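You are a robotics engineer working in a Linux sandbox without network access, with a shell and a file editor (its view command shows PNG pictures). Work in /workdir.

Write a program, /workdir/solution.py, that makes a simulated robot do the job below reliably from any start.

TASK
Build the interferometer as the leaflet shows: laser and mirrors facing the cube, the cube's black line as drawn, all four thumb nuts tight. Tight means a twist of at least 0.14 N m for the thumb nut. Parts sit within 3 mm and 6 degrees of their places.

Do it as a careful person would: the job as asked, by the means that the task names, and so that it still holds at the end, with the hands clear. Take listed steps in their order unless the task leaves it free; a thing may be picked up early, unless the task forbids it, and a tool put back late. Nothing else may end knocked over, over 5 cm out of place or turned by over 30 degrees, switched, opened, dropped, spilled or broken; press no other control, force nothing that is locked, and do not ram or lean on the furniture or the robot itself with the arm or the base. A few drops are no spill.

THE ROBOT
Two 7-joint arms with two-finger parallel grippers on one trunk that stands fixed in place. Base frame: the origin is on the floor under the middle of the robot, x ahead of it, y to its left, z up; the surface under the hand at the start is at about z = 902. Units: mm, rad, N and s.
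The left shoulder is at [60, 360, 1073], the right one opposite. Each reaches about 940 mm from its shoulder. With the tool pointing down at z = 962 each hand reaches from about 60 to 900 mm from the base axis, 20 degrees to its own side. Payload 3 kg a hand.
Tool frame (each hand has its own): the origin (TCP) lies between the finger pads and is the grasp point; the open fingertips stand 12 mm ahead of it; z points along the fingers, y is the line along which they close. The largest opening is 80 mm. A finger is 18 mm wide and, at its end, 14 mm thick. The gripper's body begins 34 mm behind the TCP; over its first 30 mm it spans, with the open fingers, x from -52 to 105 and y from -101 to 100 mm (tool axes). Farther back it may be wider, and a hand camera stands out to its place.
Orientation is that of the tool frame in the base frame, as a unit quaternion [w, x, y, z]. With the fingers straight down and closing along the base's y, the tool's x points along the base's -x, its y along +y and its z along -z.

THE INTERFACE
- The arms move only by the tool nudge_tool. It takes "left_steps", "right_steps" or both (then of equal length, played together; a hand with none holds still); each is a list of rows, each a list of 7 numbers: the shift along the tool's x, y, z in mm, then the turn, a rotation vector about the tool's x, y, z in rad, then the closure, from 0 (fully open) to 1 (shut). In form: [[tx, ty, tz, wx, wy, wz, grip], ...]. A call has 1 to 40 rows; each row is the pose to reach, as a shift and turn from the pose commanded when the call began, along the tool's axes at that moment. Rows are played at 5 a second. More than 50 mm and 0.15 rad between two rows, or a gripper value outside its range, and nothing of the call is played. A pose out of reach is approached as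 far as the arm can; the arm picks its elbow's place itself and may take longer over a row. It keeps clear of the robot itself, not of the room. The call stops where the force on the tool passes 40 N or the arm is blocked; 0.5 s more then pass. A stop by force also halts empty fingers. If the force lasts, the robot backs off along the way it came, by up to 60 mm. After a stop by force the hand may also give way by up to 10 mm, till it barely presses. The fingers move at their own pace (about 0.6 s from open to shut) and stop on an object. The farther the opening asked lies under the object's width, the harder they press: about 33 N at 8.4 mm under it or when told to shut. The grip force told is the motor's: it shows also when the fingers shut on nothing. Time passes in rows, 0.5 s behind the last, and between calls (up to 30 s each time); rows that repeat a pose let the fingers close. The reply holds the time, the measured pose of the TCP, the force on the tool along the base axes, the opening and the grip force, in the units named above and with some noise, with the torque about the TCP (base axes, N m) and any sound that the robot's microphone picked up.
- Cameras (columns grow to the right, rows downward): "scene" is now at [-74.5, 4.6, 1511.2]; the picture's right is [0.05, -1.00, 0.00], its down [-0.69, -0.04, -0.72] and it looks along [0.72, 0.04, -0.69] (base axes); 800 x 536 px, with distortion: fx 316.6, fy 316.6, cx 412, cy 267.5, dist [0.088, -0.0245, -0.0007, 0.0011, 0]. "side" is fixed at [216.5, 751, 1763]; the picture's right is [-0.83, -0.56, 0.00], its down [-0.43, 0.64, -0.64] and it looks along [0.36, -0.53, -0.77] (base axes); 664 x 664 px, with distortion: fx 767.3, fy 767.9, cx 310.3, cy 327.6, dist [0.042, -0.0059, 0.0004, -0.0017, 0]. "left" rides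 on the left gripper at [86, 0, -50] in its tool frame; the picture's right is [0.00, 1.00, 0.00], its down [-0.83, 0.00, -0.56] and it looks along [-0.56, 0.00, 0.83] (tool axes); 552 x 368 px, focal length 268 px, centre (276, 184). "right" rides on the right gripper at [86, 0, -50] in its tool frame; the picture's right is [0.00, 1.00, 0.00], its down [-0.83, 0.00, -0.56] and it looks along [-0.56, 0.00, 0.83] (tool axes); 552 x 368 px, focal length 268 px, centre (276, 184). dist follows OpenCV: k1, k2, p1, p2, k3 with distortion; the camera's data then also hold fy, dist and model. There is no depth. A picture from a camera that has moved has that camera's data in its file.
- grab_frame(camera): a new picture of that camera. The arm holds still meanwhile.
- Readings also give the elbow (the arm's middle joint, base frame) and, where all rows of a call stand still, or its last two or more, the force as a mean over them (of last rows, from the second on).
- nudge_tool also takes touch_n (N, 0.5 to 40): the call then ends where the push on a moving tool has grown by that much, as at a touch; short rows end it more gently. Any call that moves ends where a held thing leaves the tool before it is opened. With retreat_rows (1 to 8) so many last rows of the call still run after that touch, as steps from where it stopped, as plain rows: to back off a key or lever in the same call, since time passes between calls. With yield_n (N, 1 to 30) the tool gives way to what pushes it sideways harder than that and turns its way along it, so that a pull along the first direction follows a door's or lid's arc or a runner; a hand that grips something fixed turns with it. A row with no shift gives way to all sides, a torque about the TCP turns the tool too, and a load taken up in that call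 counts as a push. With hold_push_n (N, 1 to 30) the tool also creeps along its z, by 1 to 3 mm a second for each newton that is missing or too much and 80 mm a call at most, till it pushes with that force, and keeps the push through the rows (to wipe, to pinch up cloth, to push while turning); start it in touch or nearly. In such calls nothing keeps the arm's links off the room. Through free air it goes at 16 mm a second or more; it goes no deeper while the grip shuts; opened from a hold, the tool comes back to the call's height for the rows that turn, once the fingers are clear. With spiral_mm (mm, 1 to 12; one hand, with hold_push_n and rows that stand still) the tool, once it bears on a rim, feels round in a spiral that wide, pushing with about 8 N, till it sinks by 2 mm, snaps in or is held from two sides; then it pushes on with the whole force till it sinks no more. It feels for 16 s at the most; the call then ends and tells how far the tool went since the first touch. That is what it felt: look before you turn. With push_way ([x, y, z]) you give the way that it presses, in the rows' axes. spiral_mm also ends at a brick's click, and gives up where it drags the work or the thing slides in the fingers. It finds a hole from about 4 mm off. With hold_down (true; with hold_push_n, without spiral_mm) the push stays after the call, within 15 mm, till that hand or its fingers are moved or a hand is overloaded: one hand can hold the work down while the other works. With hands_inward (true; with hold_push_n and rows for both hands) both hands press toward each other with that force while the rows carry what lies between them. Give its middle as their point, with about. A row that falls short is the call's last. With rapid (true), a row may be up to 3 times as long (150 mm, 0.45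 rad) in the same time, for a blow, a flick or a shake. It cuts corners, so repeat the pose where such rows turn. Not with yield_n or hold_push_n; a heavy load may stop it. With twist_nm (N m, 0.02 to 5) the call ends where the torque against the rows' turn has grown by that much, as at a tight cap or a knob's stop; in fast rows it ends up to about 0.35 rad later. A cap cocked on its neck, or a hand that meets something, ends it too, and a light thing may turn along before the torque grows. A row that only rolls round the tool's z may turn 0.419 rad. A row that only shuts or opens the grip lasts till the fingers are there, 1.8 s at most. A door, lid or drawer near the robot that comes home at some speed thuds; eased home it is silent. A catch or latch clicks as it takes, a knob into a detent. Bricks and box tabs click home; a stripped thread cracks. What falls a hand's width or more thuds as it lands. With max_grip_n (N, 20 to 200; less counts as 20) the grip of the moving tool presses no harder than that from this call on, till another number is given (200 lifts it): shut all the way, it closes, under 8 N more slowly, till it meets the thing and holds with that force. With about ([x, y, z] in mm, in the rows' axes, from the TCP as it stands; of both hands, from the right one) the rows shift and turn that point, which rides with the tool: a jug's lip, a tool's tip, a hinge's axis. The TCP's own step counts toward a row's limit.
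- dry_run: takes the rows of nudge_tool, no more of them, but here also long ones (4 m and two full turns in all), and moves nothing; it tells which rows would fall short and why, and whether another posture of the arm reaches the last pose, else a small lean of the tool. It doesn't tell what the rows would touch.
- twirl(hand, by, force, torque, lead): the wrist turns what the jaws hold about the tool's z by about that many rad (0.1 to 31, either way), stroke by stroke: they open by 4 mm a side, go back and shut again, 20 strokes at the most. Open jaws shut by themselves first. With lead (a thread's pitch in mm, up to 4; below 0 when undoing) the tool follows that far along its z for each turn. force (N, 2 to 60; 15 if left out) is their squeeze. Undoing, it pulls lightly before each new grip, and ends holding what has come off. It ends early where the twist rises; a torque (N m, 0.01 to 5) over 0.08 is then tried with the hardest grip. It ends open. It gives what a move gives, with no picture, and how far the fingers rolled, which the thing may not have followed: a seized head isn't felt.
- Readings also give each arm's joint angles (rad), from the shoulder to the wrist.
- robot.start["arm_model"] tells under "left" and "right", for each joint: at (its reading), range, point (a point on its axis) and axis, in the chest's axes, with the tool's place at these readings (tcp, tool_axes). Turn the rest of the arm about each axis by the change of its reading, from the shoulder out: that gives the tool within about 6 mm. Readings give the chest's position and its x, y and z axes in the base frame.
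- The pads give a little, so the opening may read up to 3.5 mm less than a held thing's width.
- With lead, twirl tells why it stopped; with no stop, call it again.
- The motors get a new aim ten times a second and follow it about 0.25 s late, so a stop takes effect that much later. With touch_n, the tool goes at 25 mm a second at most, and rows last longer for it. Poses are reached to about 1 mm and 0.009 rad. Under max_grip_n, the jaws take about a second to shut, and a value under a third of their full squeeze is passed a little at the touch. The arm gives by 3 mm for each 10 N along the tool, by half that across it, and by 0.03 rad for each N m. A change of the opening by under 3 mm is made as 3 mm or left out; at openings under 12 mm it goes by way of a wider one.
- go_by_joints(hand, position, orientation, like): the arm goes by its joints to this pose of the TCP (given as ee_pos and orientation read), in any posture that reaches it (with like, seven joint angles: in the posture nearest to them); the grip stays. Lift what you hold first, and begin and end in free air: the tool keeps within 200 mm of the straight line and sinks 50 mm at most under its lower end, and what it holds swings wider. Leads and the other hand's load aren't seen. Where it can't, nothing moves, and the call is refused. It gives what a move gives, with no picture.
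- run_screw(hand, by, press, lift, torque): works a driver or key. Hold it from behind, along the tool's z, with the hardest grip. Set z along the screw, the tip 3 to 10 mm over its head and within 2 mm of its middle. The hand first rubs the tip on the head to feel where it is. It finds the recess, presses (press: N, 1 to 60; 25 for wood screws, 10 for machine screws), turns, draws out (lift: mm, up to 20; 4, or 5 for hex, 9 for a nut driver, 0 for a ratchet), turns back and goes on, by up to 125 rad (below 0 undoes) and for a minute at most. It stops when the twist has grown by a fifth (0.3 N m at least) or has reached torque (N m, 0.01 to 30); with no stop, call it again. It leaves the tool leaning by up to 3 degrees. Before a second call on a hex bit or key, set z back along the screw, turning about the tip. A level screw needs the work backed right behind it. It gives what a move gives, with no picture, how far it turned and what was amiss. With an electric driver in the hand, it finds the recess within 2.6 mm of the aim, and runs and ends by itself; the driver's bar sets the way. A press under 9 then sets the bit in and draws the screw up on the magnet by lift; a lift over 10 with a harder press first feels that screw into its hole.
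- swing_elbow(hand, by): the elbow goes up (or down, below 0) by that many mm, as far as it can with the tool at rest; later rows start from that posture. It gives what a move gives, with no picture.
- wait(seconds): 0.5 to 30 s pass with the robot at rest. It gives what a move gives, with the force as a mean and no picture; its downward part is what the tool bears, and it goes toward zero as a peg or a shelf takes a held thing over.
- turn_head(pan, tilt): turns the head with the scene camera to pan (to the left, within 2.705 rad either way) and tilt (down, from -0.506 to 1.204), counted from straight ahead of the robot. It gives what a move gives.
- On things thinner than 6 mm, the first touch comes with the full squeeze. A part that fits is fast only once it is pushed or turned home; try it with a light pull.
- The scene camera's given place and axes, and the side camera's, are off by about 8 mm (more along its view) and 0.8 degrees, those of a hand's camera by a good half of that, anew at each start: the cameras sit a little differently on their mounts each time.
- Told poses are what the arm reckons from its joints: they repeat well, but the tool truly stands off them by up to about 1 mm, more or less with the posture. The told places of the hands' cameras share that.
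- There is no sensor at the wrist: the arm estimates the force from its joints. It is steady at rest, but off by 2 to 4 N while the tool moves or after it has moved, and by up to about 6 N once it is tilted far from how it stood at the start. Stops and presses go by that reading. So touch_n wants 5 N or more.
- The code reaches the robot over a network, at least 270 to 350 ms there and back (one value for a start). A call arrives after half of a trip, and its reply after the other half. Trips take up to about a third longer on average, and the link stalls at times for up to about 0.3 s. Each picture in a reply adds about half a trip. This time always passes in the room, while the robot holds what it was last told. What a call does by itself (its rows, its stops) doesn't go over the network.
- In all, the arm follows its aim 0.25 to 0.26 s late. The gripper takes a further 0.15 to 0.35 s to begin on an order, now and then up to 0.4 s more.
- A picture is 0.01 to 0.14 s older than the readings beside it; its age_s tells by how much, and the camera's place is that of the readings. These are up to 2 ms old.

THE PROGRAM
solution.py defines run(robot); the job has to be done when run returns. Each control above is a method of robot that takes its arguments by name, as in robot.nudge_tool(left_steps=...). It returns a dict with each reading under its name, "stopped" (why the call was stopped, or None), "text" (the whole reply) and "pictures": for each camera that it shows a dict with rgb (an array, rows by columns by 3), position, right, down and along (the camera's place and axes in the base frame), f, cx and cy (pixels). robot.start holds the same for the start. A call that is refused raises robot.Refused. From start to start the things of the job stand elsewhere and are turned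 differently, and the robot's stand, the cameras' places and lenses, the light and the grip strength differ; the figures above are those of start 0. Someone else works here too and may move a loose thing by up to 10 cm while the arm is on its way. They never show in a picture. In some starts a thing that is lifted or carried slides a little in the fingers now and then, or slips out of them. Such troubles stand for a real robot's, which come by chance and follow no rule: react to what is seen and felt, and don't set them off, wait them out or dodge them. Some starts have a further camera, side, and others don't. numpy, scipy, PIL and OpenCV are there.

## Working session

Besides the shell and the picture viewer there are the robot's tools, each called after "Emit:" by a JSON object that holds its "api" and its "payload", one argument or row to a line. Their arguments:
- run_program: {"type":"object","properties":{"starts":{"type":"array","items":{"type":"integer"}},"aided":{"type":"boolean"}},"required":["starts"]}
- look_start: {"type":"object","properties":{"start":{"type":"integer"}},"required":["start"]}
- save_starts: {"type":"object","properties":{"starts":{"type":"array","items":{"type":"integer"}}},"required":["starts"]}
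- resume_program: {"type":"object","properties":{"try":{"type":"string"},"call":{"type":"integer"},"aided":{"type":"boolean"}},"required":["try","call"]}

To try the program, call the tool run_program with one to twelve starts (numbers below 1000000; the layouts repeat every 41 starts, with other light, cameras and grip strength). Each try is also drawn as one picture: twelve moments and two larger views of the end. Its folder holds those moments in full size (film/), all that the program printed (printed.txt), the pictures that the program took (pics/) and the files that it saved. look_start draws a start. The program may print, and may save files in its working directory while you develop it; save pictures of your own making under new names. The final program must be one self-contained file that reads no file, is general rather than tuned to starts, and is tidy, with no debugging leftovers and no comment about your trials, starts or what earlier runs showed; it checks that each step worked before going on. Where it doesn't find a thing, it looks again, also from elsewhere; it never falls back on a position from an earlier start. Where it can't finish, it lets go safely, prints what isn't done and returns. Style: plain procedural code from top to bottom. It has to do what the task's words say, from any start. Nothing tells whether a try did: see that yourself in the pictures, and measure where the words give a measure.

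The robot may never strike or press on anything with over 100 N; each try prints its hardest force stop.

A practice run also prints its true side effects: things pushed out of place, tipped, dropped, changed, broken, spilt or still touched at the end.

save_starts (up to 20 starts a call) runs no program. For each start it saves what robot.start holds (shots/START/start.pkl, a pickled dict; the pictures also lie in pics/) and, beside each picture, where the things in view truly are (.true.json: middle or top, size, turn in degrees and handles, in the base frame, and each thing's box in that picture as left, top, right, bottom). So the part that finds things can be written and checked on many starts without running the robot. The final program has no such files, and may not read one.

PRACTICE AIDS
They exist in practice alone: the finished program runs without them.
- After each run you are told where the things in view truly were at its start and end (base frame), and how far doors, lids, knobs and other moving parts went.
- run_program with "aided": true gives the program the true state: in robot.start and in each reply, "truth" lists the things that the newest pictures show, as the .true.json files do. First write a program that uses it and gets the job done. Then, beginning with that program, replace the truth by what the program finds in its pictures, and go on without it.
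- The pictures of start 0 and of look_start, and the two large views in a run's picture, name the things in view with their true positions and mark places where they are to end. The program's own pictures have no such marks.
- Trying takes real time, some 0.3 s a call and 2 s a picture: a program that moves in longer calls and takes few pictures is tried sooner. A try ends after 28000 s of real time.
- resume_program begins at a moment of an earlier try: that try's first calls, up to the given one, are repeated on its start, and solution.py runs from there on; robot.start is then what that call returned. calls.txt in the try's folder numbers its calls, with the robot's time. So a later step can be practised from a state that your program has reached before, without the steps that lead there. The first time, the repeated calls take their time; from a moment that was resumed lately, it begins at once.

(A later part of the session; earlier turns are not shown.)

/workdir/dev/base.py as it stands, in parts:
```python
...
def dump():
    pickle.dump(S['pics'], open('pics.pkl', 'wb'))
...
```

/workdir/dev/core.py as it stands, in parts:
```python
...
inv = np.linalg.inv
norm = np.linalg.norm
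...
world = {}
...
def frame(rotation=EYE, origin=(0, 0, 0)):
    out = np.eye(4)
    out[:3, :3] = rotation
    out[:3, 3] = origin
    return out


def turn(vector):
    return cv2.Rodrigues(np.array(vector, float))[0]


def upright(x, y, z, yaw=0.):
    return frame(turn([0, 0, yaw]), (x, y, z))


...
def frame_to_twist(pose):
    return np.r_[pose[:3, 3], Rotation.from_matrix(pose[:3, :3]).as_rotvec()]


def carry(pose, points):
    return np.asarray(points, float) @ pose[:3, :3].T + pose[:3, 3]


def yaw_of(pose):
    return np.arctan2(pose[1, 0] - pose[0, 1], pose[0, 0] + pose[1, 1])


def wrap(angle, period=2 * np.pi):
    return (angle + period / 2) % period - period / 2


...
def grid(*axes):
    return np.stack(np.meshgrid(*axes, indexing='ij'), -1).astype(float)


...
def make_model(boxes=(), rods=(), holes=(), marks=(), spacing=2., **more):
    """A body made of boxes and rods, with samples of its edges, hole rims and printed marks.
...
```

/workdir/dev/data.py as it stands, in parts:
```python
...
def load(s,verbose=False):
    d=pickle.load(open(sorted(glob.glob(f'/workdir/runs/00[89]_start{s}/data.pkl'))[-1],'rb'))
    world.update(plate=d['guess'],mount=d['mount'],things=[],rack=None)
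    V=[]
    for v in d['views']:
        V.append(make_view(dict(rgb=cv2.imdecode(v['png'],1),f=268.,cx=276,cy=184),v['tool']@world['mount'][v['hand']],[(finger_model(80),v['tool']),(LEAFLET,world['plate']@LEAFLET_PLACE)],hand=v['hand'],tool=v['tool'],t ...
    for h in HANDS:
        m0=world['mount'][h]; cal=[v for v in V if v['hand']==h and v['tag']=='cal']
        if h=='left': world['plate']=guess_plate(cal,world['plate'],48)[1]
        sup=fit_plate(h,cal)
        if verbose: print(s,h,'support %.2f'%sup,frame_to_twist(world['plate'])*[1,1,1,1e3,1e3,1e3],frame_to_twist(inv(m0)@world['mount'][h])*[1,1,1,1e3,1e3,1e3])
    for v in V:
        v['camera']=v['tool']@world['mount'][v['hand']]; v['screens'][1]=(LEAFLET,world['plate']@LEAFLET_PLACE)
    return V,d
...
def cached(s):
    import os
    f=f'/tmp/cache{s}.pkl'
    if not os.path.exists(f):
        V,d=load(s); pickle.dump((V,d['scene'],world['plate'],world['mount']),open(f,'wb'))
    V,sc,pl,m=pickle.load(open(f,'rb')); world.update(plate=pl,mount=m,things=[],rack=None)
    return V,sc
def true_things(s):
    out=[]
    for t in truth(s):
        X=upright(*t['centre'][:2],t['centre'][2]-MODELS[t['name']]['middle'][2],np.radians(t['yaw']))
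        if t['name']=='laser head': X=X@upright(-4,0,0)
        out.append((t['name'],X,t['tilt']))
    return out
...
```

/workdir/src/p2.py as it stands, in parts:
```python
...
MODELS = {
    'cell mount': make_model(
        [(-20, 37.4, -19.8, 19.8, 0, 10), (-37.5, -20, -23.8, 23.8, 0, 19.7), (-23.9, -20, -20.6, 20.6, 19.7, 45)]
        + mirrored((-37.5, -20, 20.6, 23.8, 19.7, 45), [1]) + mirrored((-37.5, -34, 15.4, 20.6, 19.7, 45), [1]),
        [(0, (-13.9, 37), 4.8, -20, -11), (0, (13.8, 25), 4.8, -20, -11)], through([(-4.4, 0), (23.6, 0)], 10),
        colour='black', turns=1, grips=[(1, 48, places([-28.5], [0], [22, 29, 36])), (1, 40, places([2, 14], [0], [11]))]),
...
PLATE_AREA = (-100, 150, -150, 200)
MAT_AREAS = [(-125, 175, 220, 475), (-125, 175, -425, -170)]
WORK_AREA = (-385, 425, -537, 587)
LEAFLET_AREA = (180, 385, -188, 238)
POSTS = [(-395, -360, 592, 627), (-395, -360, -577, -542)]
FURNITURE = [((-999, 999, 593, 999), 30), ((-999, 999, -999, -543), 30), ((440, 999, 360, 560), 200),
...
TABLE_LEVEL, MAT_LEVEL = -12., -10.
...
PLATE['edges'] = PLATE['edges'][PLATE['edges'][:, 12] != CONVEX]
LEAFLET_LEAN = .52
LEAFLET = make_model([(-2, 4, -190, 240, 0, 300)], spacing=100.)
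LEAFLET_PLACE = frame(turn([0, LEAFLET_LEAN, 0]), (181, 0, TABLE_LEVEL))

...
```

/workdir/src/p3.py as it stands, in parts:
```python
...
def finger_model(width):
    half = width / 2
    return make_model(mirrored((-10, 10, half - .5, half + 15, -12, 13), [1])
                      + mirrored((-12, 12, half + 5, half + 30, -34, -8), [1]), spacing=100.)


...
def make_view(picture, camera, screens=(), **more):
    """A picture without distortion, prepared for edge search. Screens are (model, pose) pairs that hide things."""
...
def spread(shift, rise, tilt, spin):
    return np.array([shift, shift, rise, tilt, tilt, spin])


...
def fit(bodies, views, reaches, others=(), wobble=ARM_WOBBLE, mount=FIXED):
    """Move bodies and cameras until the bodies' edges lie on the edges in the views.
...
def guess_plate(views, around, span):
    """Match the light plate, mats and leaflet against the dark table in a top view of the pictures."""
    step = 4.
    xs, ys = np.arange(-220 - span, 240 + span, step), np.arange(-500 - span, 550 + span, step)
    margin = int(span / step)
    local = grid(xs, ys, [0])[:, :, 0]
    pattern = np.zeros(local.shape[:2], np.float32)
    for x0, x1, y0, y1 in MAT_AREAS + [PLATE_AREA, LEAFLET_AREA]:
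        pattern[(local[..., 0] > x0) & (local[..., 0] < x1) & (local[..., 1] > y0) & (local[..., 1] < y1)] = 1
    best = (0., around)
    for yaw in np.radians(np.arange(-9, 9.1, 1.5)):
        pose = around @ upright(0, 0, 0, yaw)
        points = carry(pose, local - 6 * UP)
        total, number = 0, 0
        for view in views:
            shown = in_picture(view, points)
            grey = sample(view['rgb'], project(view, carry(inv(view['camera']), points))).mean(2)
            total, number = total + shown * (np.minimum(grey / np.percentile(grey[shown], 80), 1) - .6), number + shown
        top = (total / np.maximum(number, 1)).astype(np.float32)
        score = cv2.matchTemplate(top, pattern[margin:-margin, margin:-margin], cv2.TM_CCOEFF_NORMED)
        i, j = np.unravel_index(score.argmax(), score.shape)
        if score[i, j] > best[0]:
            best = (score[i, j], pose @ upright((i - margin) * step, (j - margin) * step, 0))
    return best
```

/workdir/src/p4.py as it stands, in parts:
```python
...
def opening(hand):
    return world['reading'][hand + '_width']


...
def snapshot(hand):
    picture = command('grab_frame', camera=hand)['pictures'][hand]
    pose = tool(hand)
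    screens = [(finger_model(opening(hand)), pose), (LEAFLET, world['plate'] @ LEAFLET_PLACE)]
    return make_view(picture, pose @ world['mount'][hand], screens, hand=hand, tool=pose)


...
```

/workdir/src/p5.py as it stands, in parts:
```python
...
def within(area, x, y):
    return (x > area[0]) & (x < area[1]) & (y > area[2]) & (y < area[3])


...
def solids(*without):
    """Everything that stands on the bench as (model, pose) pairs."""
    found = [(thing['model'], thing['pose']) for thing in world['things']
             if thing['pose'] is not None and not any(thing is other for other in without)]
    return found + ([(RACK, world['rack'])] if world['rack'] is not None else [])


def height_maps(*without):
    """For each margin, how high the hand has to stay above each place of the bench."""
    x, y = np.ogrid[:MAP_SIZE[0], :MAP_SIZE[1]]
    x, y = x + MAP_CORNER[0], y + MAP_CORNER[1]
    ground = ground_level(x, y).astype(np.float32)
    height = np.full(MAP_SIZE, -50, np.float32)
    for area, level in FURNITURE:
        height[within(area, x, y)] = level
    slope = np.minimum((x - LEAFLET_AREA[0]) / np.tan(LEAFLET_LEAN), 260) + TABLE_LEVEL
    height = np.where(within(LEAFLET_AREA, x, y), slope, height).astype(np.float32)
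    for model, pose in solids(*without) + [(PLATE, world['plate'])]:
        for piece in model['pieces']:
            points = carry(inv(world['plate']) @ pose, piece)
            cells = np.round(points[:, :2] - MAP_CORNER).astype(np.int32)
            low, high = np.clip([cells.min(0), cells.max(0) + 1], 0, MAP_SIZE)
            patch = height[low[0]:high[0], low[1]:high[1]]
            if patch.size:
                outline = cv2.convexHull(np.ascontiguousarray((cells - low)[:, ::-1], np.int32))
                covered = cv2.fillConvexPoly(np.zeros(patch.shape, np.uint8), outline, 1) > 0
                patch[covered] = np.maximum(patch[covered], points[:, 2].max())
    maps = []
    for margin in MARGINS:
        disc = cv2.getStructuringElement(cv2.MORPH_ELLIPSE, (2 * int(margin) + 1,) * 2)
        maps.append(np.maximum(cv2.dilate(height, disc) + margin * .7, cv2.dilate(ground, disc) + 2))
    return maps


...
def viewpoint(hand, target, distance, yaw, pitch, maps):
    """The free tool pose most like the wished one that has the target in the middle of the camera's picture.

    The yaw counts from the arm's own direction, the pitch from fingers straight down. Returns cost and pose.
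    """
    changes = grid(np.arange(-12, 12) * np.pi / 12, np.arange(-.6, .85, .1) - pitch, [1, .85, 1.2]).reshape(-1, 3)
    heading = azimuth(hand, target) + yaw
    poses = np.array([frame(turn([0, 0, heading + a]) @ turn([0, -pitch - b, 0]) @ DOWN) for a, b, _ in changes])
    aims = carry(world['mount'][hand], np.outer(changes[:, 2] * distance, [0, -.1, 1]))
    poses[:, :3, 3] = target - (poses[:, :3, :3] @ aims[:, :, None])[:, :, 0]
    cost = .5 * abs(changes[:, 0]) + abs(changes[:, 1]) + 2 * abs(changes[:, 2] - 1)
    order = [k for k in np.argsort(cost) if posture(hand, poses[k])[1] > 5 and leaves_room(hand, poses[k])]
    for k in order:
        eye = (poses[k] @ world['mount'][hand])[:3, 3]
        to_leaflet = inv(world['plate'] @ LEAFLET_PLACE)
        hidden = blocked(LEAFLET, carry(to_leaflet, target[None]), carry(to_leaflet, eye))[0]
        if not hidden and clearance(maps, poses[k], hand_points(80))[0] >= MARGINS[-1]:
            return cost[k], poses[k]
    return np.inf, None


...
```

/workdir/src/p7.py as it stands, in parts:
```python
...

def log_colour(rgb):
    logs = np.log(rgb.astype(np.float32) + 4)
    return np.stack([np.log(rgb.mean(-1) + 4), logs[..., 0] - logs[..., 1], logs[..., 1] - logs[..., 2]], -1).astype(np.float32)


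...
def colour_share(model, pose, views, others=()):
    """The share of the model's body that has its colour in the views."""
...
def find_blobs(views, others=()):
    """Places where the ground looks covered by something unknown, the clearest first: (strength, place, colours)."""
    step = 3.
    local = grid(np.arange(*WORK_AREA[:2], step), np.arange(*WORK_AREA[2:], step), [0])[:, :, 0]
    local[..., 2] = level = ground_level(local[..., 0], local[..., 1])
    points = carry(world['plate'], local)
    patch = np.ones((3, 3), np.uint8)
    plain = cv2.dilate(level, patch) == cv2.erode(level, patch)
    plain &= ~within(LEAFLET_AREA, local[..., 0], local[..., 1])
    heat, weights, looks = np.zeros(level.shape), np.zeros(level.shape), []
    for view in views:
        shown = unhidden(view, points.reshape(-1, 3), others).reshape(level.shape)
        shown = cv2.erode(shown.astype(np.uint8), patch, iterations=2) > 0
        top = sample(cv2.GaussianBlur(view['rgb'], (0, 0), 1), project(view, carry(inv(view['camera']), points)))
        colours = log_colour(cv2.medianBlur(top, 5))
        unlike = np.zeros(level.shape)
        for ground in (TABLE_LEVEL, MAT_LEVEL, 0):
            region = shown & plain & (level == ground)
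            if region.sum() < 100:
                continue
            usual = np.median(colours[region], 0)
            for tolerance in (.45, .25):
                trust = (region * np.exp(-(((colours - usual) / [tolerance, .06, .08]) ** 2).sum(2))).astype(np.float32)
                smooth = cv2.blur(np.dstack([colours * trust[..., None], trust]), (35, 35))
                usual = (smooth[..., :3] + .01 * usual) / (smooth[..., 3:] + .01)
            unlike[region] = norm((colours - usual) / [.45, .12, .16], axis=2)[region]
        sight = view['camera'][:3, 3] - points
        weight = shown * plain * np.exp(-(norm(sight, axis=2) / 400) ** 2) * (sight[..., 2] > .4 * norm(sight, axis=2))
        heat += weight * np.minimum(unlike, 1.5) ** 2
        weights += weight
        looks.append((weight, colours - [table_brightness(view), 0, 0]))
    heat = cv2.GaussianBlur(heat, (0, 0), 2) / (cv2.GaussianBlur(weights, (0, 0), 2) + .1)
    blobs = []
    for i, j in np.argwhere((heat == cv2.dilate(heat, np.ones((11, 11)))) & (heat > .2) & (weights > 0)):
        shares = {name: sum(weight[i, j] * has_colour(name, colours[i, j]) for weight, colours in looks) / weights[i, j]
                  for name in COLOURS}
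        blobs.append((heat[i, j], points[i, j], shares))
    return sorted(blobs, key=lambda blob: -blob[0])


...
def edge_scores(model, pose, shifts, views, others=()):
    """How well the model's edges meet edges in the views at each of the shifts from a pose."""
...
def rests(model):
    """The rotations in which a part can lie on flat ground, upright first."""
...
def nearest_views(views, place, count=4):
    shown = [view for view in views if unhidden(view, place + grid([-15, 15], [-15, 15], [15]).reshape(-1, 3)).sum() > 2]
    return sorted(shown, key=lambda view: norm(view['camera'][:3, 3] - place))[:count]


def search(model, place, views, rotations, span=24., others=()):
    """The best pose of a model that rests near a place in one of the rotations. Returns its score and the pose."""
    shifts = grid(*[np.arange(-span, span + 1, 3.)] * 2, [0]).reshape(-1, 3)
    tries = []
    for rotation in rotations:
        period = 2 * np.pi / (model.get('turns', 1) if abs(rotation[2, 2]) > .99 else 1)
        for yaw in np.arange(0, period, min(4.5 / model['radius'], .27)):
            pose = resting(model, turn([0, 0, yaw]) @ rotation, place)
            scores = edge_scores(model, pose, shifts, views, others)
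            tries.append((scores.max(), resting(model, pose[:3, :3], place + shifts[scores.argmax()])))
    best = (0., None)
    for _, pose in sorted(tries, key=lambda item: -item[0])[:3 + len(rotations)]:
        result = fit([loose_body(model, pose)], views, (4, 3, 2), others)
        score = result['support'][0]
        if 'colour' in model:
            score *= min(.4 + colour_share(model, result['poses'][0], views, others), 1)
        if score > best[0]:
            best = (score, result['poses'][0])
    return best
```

View /workdir/v/a.png

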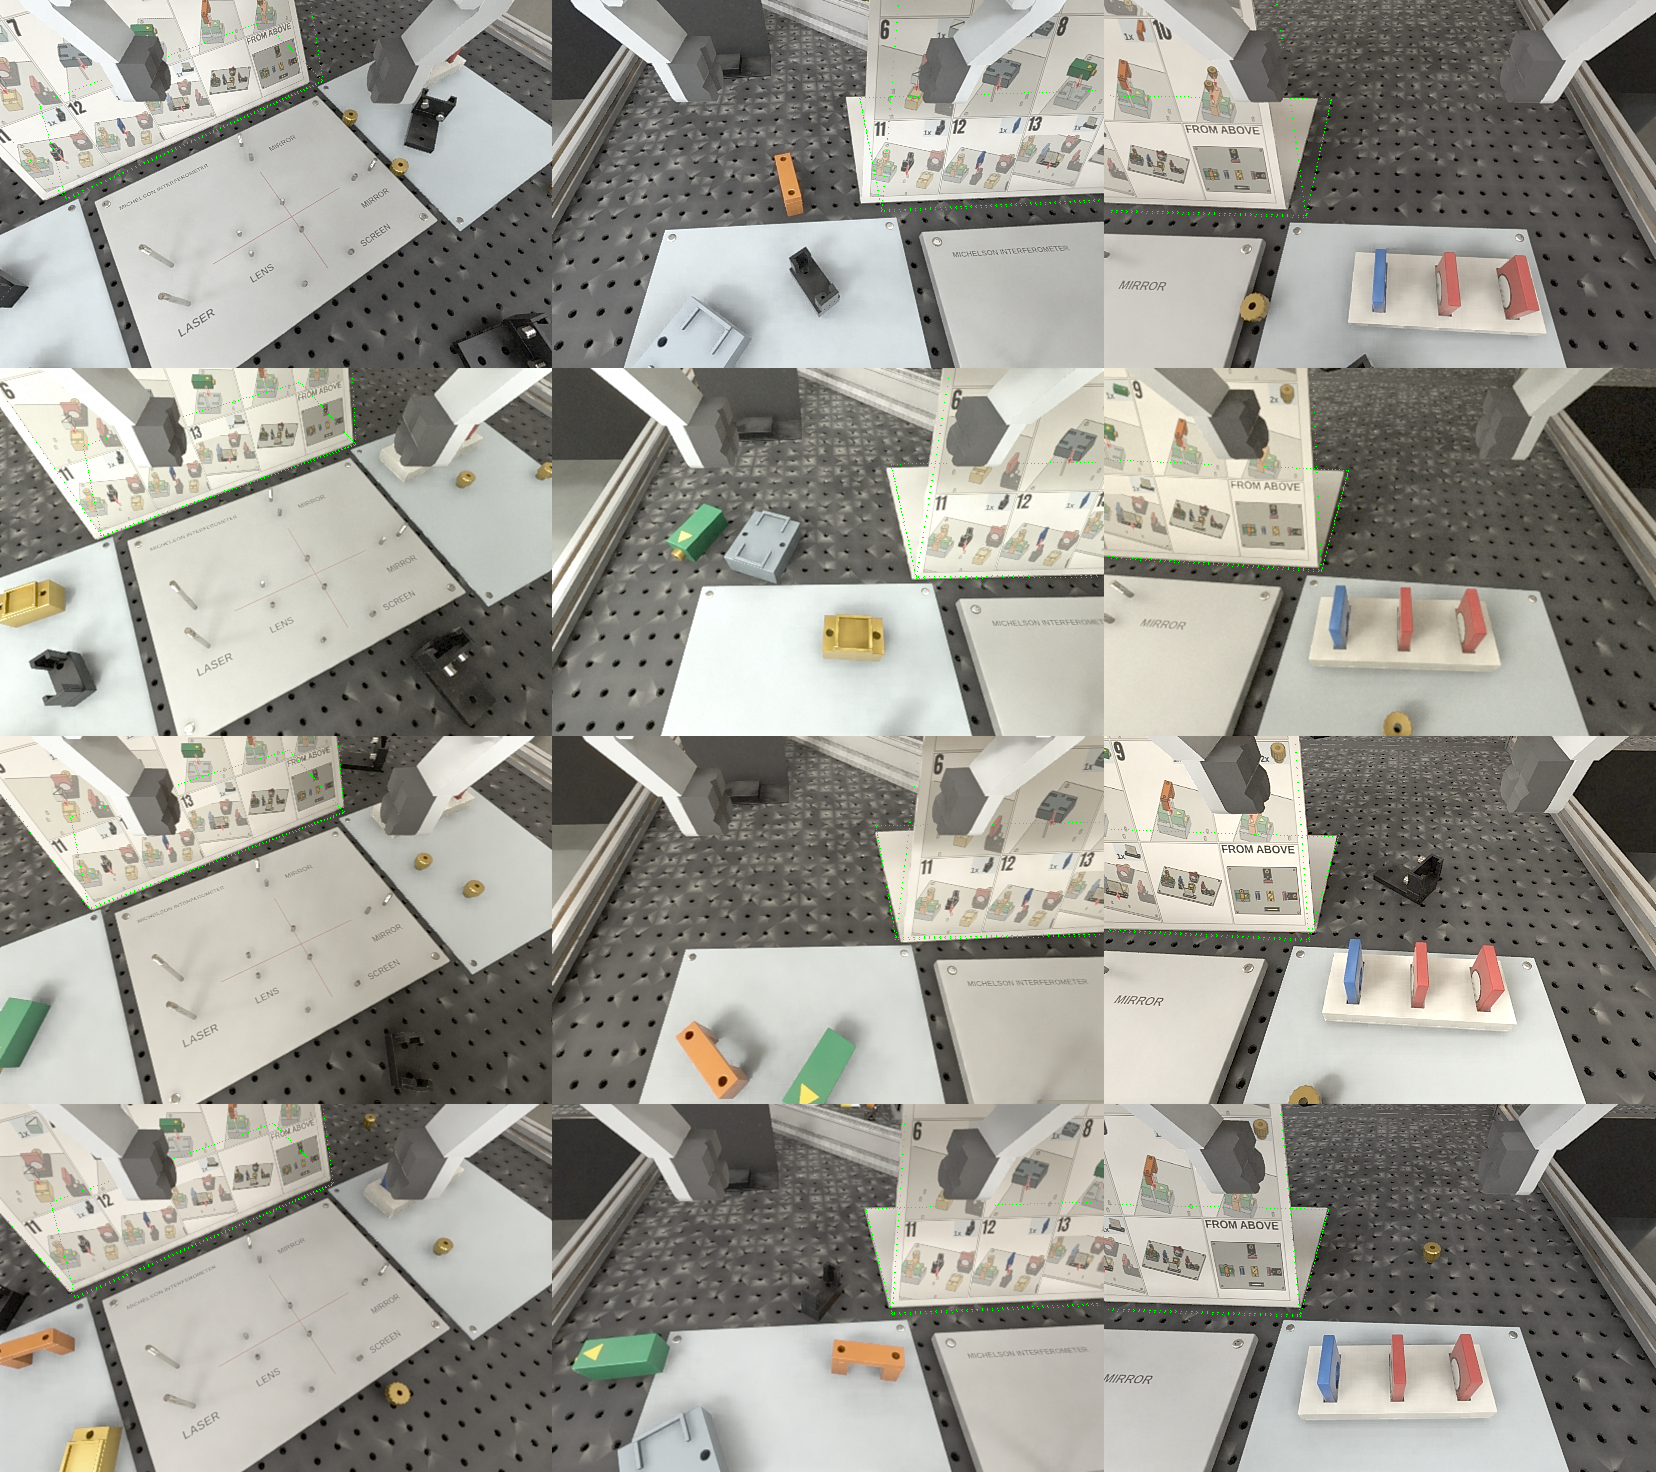

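```bash
cd /workdir/src; python - <<'E'
def sub(f,a,b):
    s=open(f).read(); assert a in s,(f,a); open(f,'w').write(s.replace(a,b))
sub('p2.py',"LEAFLET_AREA = (180, 385, -188, 238)\n","")
sub('p2.py',"""LEAFLET_LEAN = .52
LEAFLET = make_model([(-2, 4, -190, 240, 0, 300)], spacing=100.)
LEAFLET_PLACE = frame(turn([0, LEAFLET_LEAN, 0]), (181, 0, TABLE_LEVEL))""",
"""PLATE_BODY = make_model([PLATE_AREA + (TABLE_LEVEL, -.5)], spacing=100.)

# The leaflet leans back from its lower edge and stands on a sheet. It is looked for behind the plate.
LEAFLET_AREA = (-1, 205, -213, 213)
LEAFLET_LEAN = frame(turn([0, .525, 0]))
LEAFLET = make_model([(.5, 3, -210, 210, 0, 300)], spacing=6.)
LEAFLET['edges'] = LEAFLET['edges'][LEAFLET['edges'][:, 0] == .5]
BEHIND_PLATE = upright(184, 25, TABLE_LEVEL)""")
sub('p3.py',"[PLATE_AREA, LEAFLET_AREA]","[PLATE_AREA, (185, 300, -185, 235)]")
sub('p4.py',"""    screens = [(finger_model(opening(hand)), pose), (LEAFLET, world['plate'] @ LEAFLET_PLACE)]
    return make_view(picture, pose @ world['mount'][hand], screens, hand=hand, tool=pose)""",
"""    return make_view(picture, pose @ world['mount'][hand], [(finger_model(opening(hand)), pose)], hand=hand, tool=pose)""")
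sub('p5.py',"""    slope = np.minimum((x - LEAFLET_AREA[0]) / np.tan(LEAFLET_LEAN), 260) + TABLE_LEVEL
    height = np.where(within(LEAFLET_AREA, x, y), slope, height).astype(np.float32)
""","""    to_leaflet = inv(world['leaflet']) @ world['plate']
    behind, beside = [row[0] * x + row[1] * y + row[3] for row in to_leaflet[:2]]
    slope = np.minimum((behind + 1) * LEAFLET_LEAN[2, 2] / LEAFLET_LEAN[0, 2], 262) + TABLE_LEVEL
    height = np.where(within(LEAFLET_AREA, behind, beside), slope, height).astype(np.float32)
""")
sub('p5.py',"def height_maps(","""def surroundings(*without):
    \"\"\"Everything that can hide a part from a camera.\"\"\"
    return solids(*without) + [(LEAFLET, world['leaflet'] @ LEAFLET_LEAN), (PLATE_BODY, world['plate'])]


def height_maps(""")
sub('p5.py',"inv(world['plate'] @ LEAFLET_PLACE)","inv(world['leaflet'] @ LEAFLET_LEAN)")
sub('p7.py',"""    plain = cv2.dilate(level, patch) == cv2.erode(level, patch)
    plain &= ~within(LEAFLET_AREA, local[..., 0], local[..., 1])
""","""    plain = cv2.dilate(level, patch, iterations=2) == cv2.erode(level, patch, iterations=2)
    plain &= ~within(np.add(LEAFLET_AREA, [-9, 25, -6, 6]), *np.moveaxis(carry(inv(world['leaflet']), points), 2, 0)[:2])
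""")
sub('p7.py',"colours = log_colour(cv2.medianBlur(top, 5))","colours = log_colour(np.where(level[..., None] == MAT_LEVEL, top, cv2.medianBlur(top, 5)))")
sub('p7.py',"unlike[region] = norm((colours - usual) / [.45, .12, .16], axis=2)[region]","unlike[region] = norm((colours - usual) / [.3 if ground == MAT_LEVEL else .45, .12, .16], axis=2)[region]")
sub('p7.py',"(heat > .2)","(heat > .3)")
sub('p7.py',"def log_colour(rgb):",'''def fit_leaflet(views):
    """Find the leaflet's place. Returns the share of its edges that match."""
    shifts = grid(np.arange(-24, 49, 3.), np.arange(-72, 73, 3.), [0]).reshape(-1, 3)
    poses = [world['plate'] @ BEHIND_PLATE @ upright(0, 0, 0, yaw) for yaw in np.arange(-.12, .121, .015)]
    scores = np.array([edge_scores(LEAFLET, pose @ LEAFLET_LEAN, shifts, views) for pose in poses])
    i, j = np.unravel_index(scores.argmax(), scores.shape)
    pose = upright(*shifts[j]) @ poses[i]
    result = fit([(LEAFLET, pose @ LEAFLET_LEAN, pose, spread(4, .5, .001, .02))], views, (4, 3, 2))
    world['leaflet'] = result['poses'][0] @ inv(LEAFLET_LEAN)
    return result['support'][0]


def log_colour(rgb):''')
sub('p2.py',"WORK_AREA = (-385, 425, -537, 587)","WORK_AREA = (-380, 425, -531, 582)")
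sub('p7.py',"def search(model, place, views, rotations, span=24., others=()):","def search(model, place, views, rotations, others=()):")
sub('p7.py',"    shifts = grid(*[np.arange(-span, span + 1, 3.)] * 2, [0]).reshape(-1, 3)\n    tries","    span = 9 + .8 * model['radius']\n    shifts = grid(*[np.arange(-span, span + 1, 3.)] * 2, [0]).reshape(-1, 3)\n    shifts = shifts[norm(shifts, axis=1) < span]\n    tries")
sub('../dev/data.py',",(LEAFLET,world['plate']@LEAFLET_PLACE)]","]")
sub('../dev/data.py',"; v['screens'][1]=(LEAFLET,world['plate']@LEAFLET_PLACE)","")
sub('../dev/data.py',"    return V,sc\n","    for v in V: v['screens']=v['screens'][:1]\n    world['leaflet']=pl@BEHIND_PLATE\n    return V,sc\n")
E
cd ..; dev/build.sh; cat > dev/t8.py <<'E'
from data import *
import time
R={}
for s in map(int,sys.argv[1:]):
    V,sc=cached(s); t0=time.time(); sup=fit_leaflet(V); B=find_blobs(V,surroundings()); T=true_things(s); t1=time.time()
    print(s,'leaflet',round(sup,2),frame_to_twist(inv(world['plate'])@world['leaflet'])[[0,1,5]],len(B),'blobs',round(t1-t0))
    res=[]
    for h,p,sh in B:
        W=nearest_views(V,p)
        for n,m in MODELS.items():
            if n[-4:]=='cell': continue
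            c=m['colour']; neutral=max(sh[k] for k in('red','blue','orange','brass','green'))<.5
            if not (sh[c]>.15 or (neutral and n in('viewing screen','splitter cube','laser riser'))): continue
            t2=time.time(); sco,X=search(m,p,W,rests(m)[:1],surroundings())
            if X is None: continue
            e=min((norm((X-Y)[:3,3]),abs(np.degrees(wrap(yaw_of(X)-yaw_of(Y),2*np.pi/m['turns'])))) for k,Y,_ in T if k==n)
            res.append((n,sco,e,h,time.time()-t2,X,p,colour_share(m,X,W,surroundings())))
    pickle.dump(res,open(f'/tmp/res{s}.pkl','wb'))
    for n in MODELS:
        if n[-4:]=='cell': continue
        r=[x for x in res if x[0]==n]; good=[x for x in r if x[2][0]<4 and (x[2][1]<5 or n=='thumb nut')]; bad=[x for x in r if not any(x is g for g in good)]
        print('  ',n.split()[-1],sorted({round(float(x[1]),2) for x in good})[::-1],'bad',[(round(float(x[1]),2),round(x[2][0])) for x in sorted(bad,key=lambda x:-x[1])[:2]],end=';')
    print(' time',round(time.time()-t1))
E
cd dev; export OMP_NUM_THREADS=1 OPENBLAS_NUM_THREADS=1; (python t8.py 1 2 5 7 9 > /tmp/o1 2>&1 &  python t8.py 13 14 20 28 > /tmp/o2 2>&1; wait); cat /tmp/o1 /tmp/o2
```

```text
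1 leaflet 0.87 [185.22  19.42   0.01] 37 blobs 4
   mount [0.82, 0.73, 0.72] bad [(0.54, 625), (0.52, 736)];   holder [0.75, 0.64] bad [(0.65, 499), (0.56, 522)];   table [0.86] bad [(0.26, 727), (0.25, 413)];   cube [0.92] bad [(0.49, 229), (0.46, 191)];   screen [0.66] bad [(0.66, 495), (0.47, 769)];   riser [0.89] bad [(0.28, 589), (0.26, 554)];   head [0.93] bad [];   bridge [0.92] bad [];   nut [0.89, 0.84, 0.83, 0.76] bad [(0.46, 444)]; time 76
2 leaflet 0.85 [185.98  31.75  -0.03] 36 blobs 5
   mount [0.82, 0.77] bad [(0.58, 908), (0.53, 242)];   holder [0.88, 0.87] bad [(0.6, 644), (0.55, 292)];   table [0.92] bad [(0.25, 109), (0.25, 531)];   cube [0.9] bad [(0.52, 870), (0.49, 247)];   screen [0.68, 0.66] bad [(0.51, 917), (0.5, 619)];   riser [0.93] bad [(0.3, 617), (0.28, 779)];   head [0.92] bad [];   bridge [0.94, 0.88] bad [];   nut [0.89, 0.88, 0.82, 0.54] bad [(0.42, 108)]; time 84
5 leaflet 0.86 [191.18  25.12  -0.  ] 38 blobs 6
   mount [0.86, 0.72] bad [(0.55, 662), (0.53, 777)];   holder [0.77] bad [(0.66, 853), (0.53, 630)];   table [0.83] bad [(0.29, 635), (0.29, 780)];   cube [0.88] bad [(0.58, 931), (0.44, 604)];   screen [0.75] bad [(0.5, 595), (0.47, 594)];   riser [0.84] bad [(0.29, 628), (0.24, 333)];   head [0.91] bad [];   bridge [0.92, 0.91] bad [];   nut [0.89, 0.85, 0.83, 0.8] bad [(0.39, 297)]; time 72
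7 leaflet 0.86 [182.53  29.11   0.02] 41 blobs 6
   mount [0.73, 0.72, 0.71, 0.7] bad [(0.57, 868), (0.45, 537)];   holder [0.81] bad [(0.59, 625), (0.58, 381)];   table [0.87] bad [(0.25, 775), (0.23, 759)];   cube [0.81] bad [(0.57, 593), (0.42, 566)];   screen [0.68, 0.65] bad [(0.45, 688), (0.4, 679)];   riser [0.9] bad [(0.28, 260), (0.25, 172)];   head [0.84] bad [];   bridge [0.9] bad [];   nut [0.9, 0.85, 0.83, 0.8] bad [(0.46, 614), (0.27, 670)]; time 97
9 leaflet 0.79 [183.21  25.02  -0.  ] 41 blobs 5
   mount [0.79, 0.78] bad [(0.42, 793), (0.42, 1034)];   holder [0.63] bad [(0.56, 700), (0.55, 700)];   table [0.78] bad [(0.26, 728), (0.14, 821)];   cube [0.79] bad [(0.44, 900), (0.38, 267)];   screen [0.6] bad [(0.49, 640), (0.39, 366)];   riser [0.83] bad [(0.27, 706), (0.26, 703)];   head [0.9] bad [];   bridge [0.79, 0.77] bad [];   nut [0.86, 0.8, 0.77, 0.76] bad [(0.3, 461)]; time 90
13 leaflet 0.87 [182.69  26.79   0.  ] 41 blobs 5
   mount [0.63, 0.62, 0.61] bad [(0.52, 583), (0.46, 658)];   holder [0.75] bad [(0.53, 304), (0.51, 519)];   table [0.81] bad [(0.21, 799), (0.2, 459)];   cube [0.82] bad [(0.44, 444), (0.43, 215)];   screen [0.76, 0.67] bad [(0.68, 471), (0.47, 519)];   riser [0.91, 0.87] bad [(0.4, 609), (0.22, 362)];   head [0.92] bad [];   bridge [0.9] bad [];   nut [0.81, 0.78, 0.76, 0.74] bad [(0.44, 441)]; time 90
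14 leaflet 0.78 [182.46  24.77  -0.  ] 41 blobs 6
   mount [0.67, 0.63, 0.55, 0.54] bad [(0.51, 955), (0.49, 605)];   holder [0.67] bad [(0.45, 680), (0.45, 860)];   table [0.78] bad [(0.24, 670), (0.15, 699)];   cube [0.77] bad [(0.45, 669), (0.43, 670)];   screen [0.55] bad [(0.47, 553), (0.42, 557)];   riser [0.83] bad [(0.28, 130), (0.28, 131)];   head [0.86] bad [];   bridge [0.84, 0.81] bad [];   nut [0.81, 0.74, 0.73, 0.65] bad [(0.37, 514)]; time 101
20 leaflet 0.89 [191.44  48.16  -0.01] 38 blobs 6
   mount [0.85, 0.82, 0.79, 0.74] bad [(0.59, 906), (0.54, 663)];   holder [0.85] bad [(0.58, 590), (0.55, 387)];   table [0.9] bad [(0.25, 633), (0.21, 484)];   cube [0.97] bad [(0.61, 383), (0.59, 384)];   screen [0.77] bad [(0.49, 302), (0.47, 716)];   riser [0.94, 0.93, 0.92] bad [(0.32, 138), (0.27, 338)];   head [0.97] bad [];   bridge [0.98] bad [];   nut [0.96, 0.88, 0.85, 0.81] bad [(0.5, 481)]; time 76
28 leaflet 0.91 [184.25  19.42   0.04] 49 blobs 6
   mount [0.86, 0.79] bad [(0.52, 388), (0.51, 847)];   holder [0.82] bad [(0.68, 383), (0.6, 508)];   table [0.9] bad [(0.22, 706), (0.21, 381)];   cube [0.97] bad [(0.61, 664), (0.53, 670)];   screen [0.64, 0.58] bad [(0.49, 563), (0.48, 874)];   riser [0.88] bad [(0.25, 581), (0.25, 640)];   head [0.92] bad [];   bridge [0.92] bad [];   nut [0.93, 0.89, 0.88, 0.87] bad [(0.4, 368)]; time 123
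```

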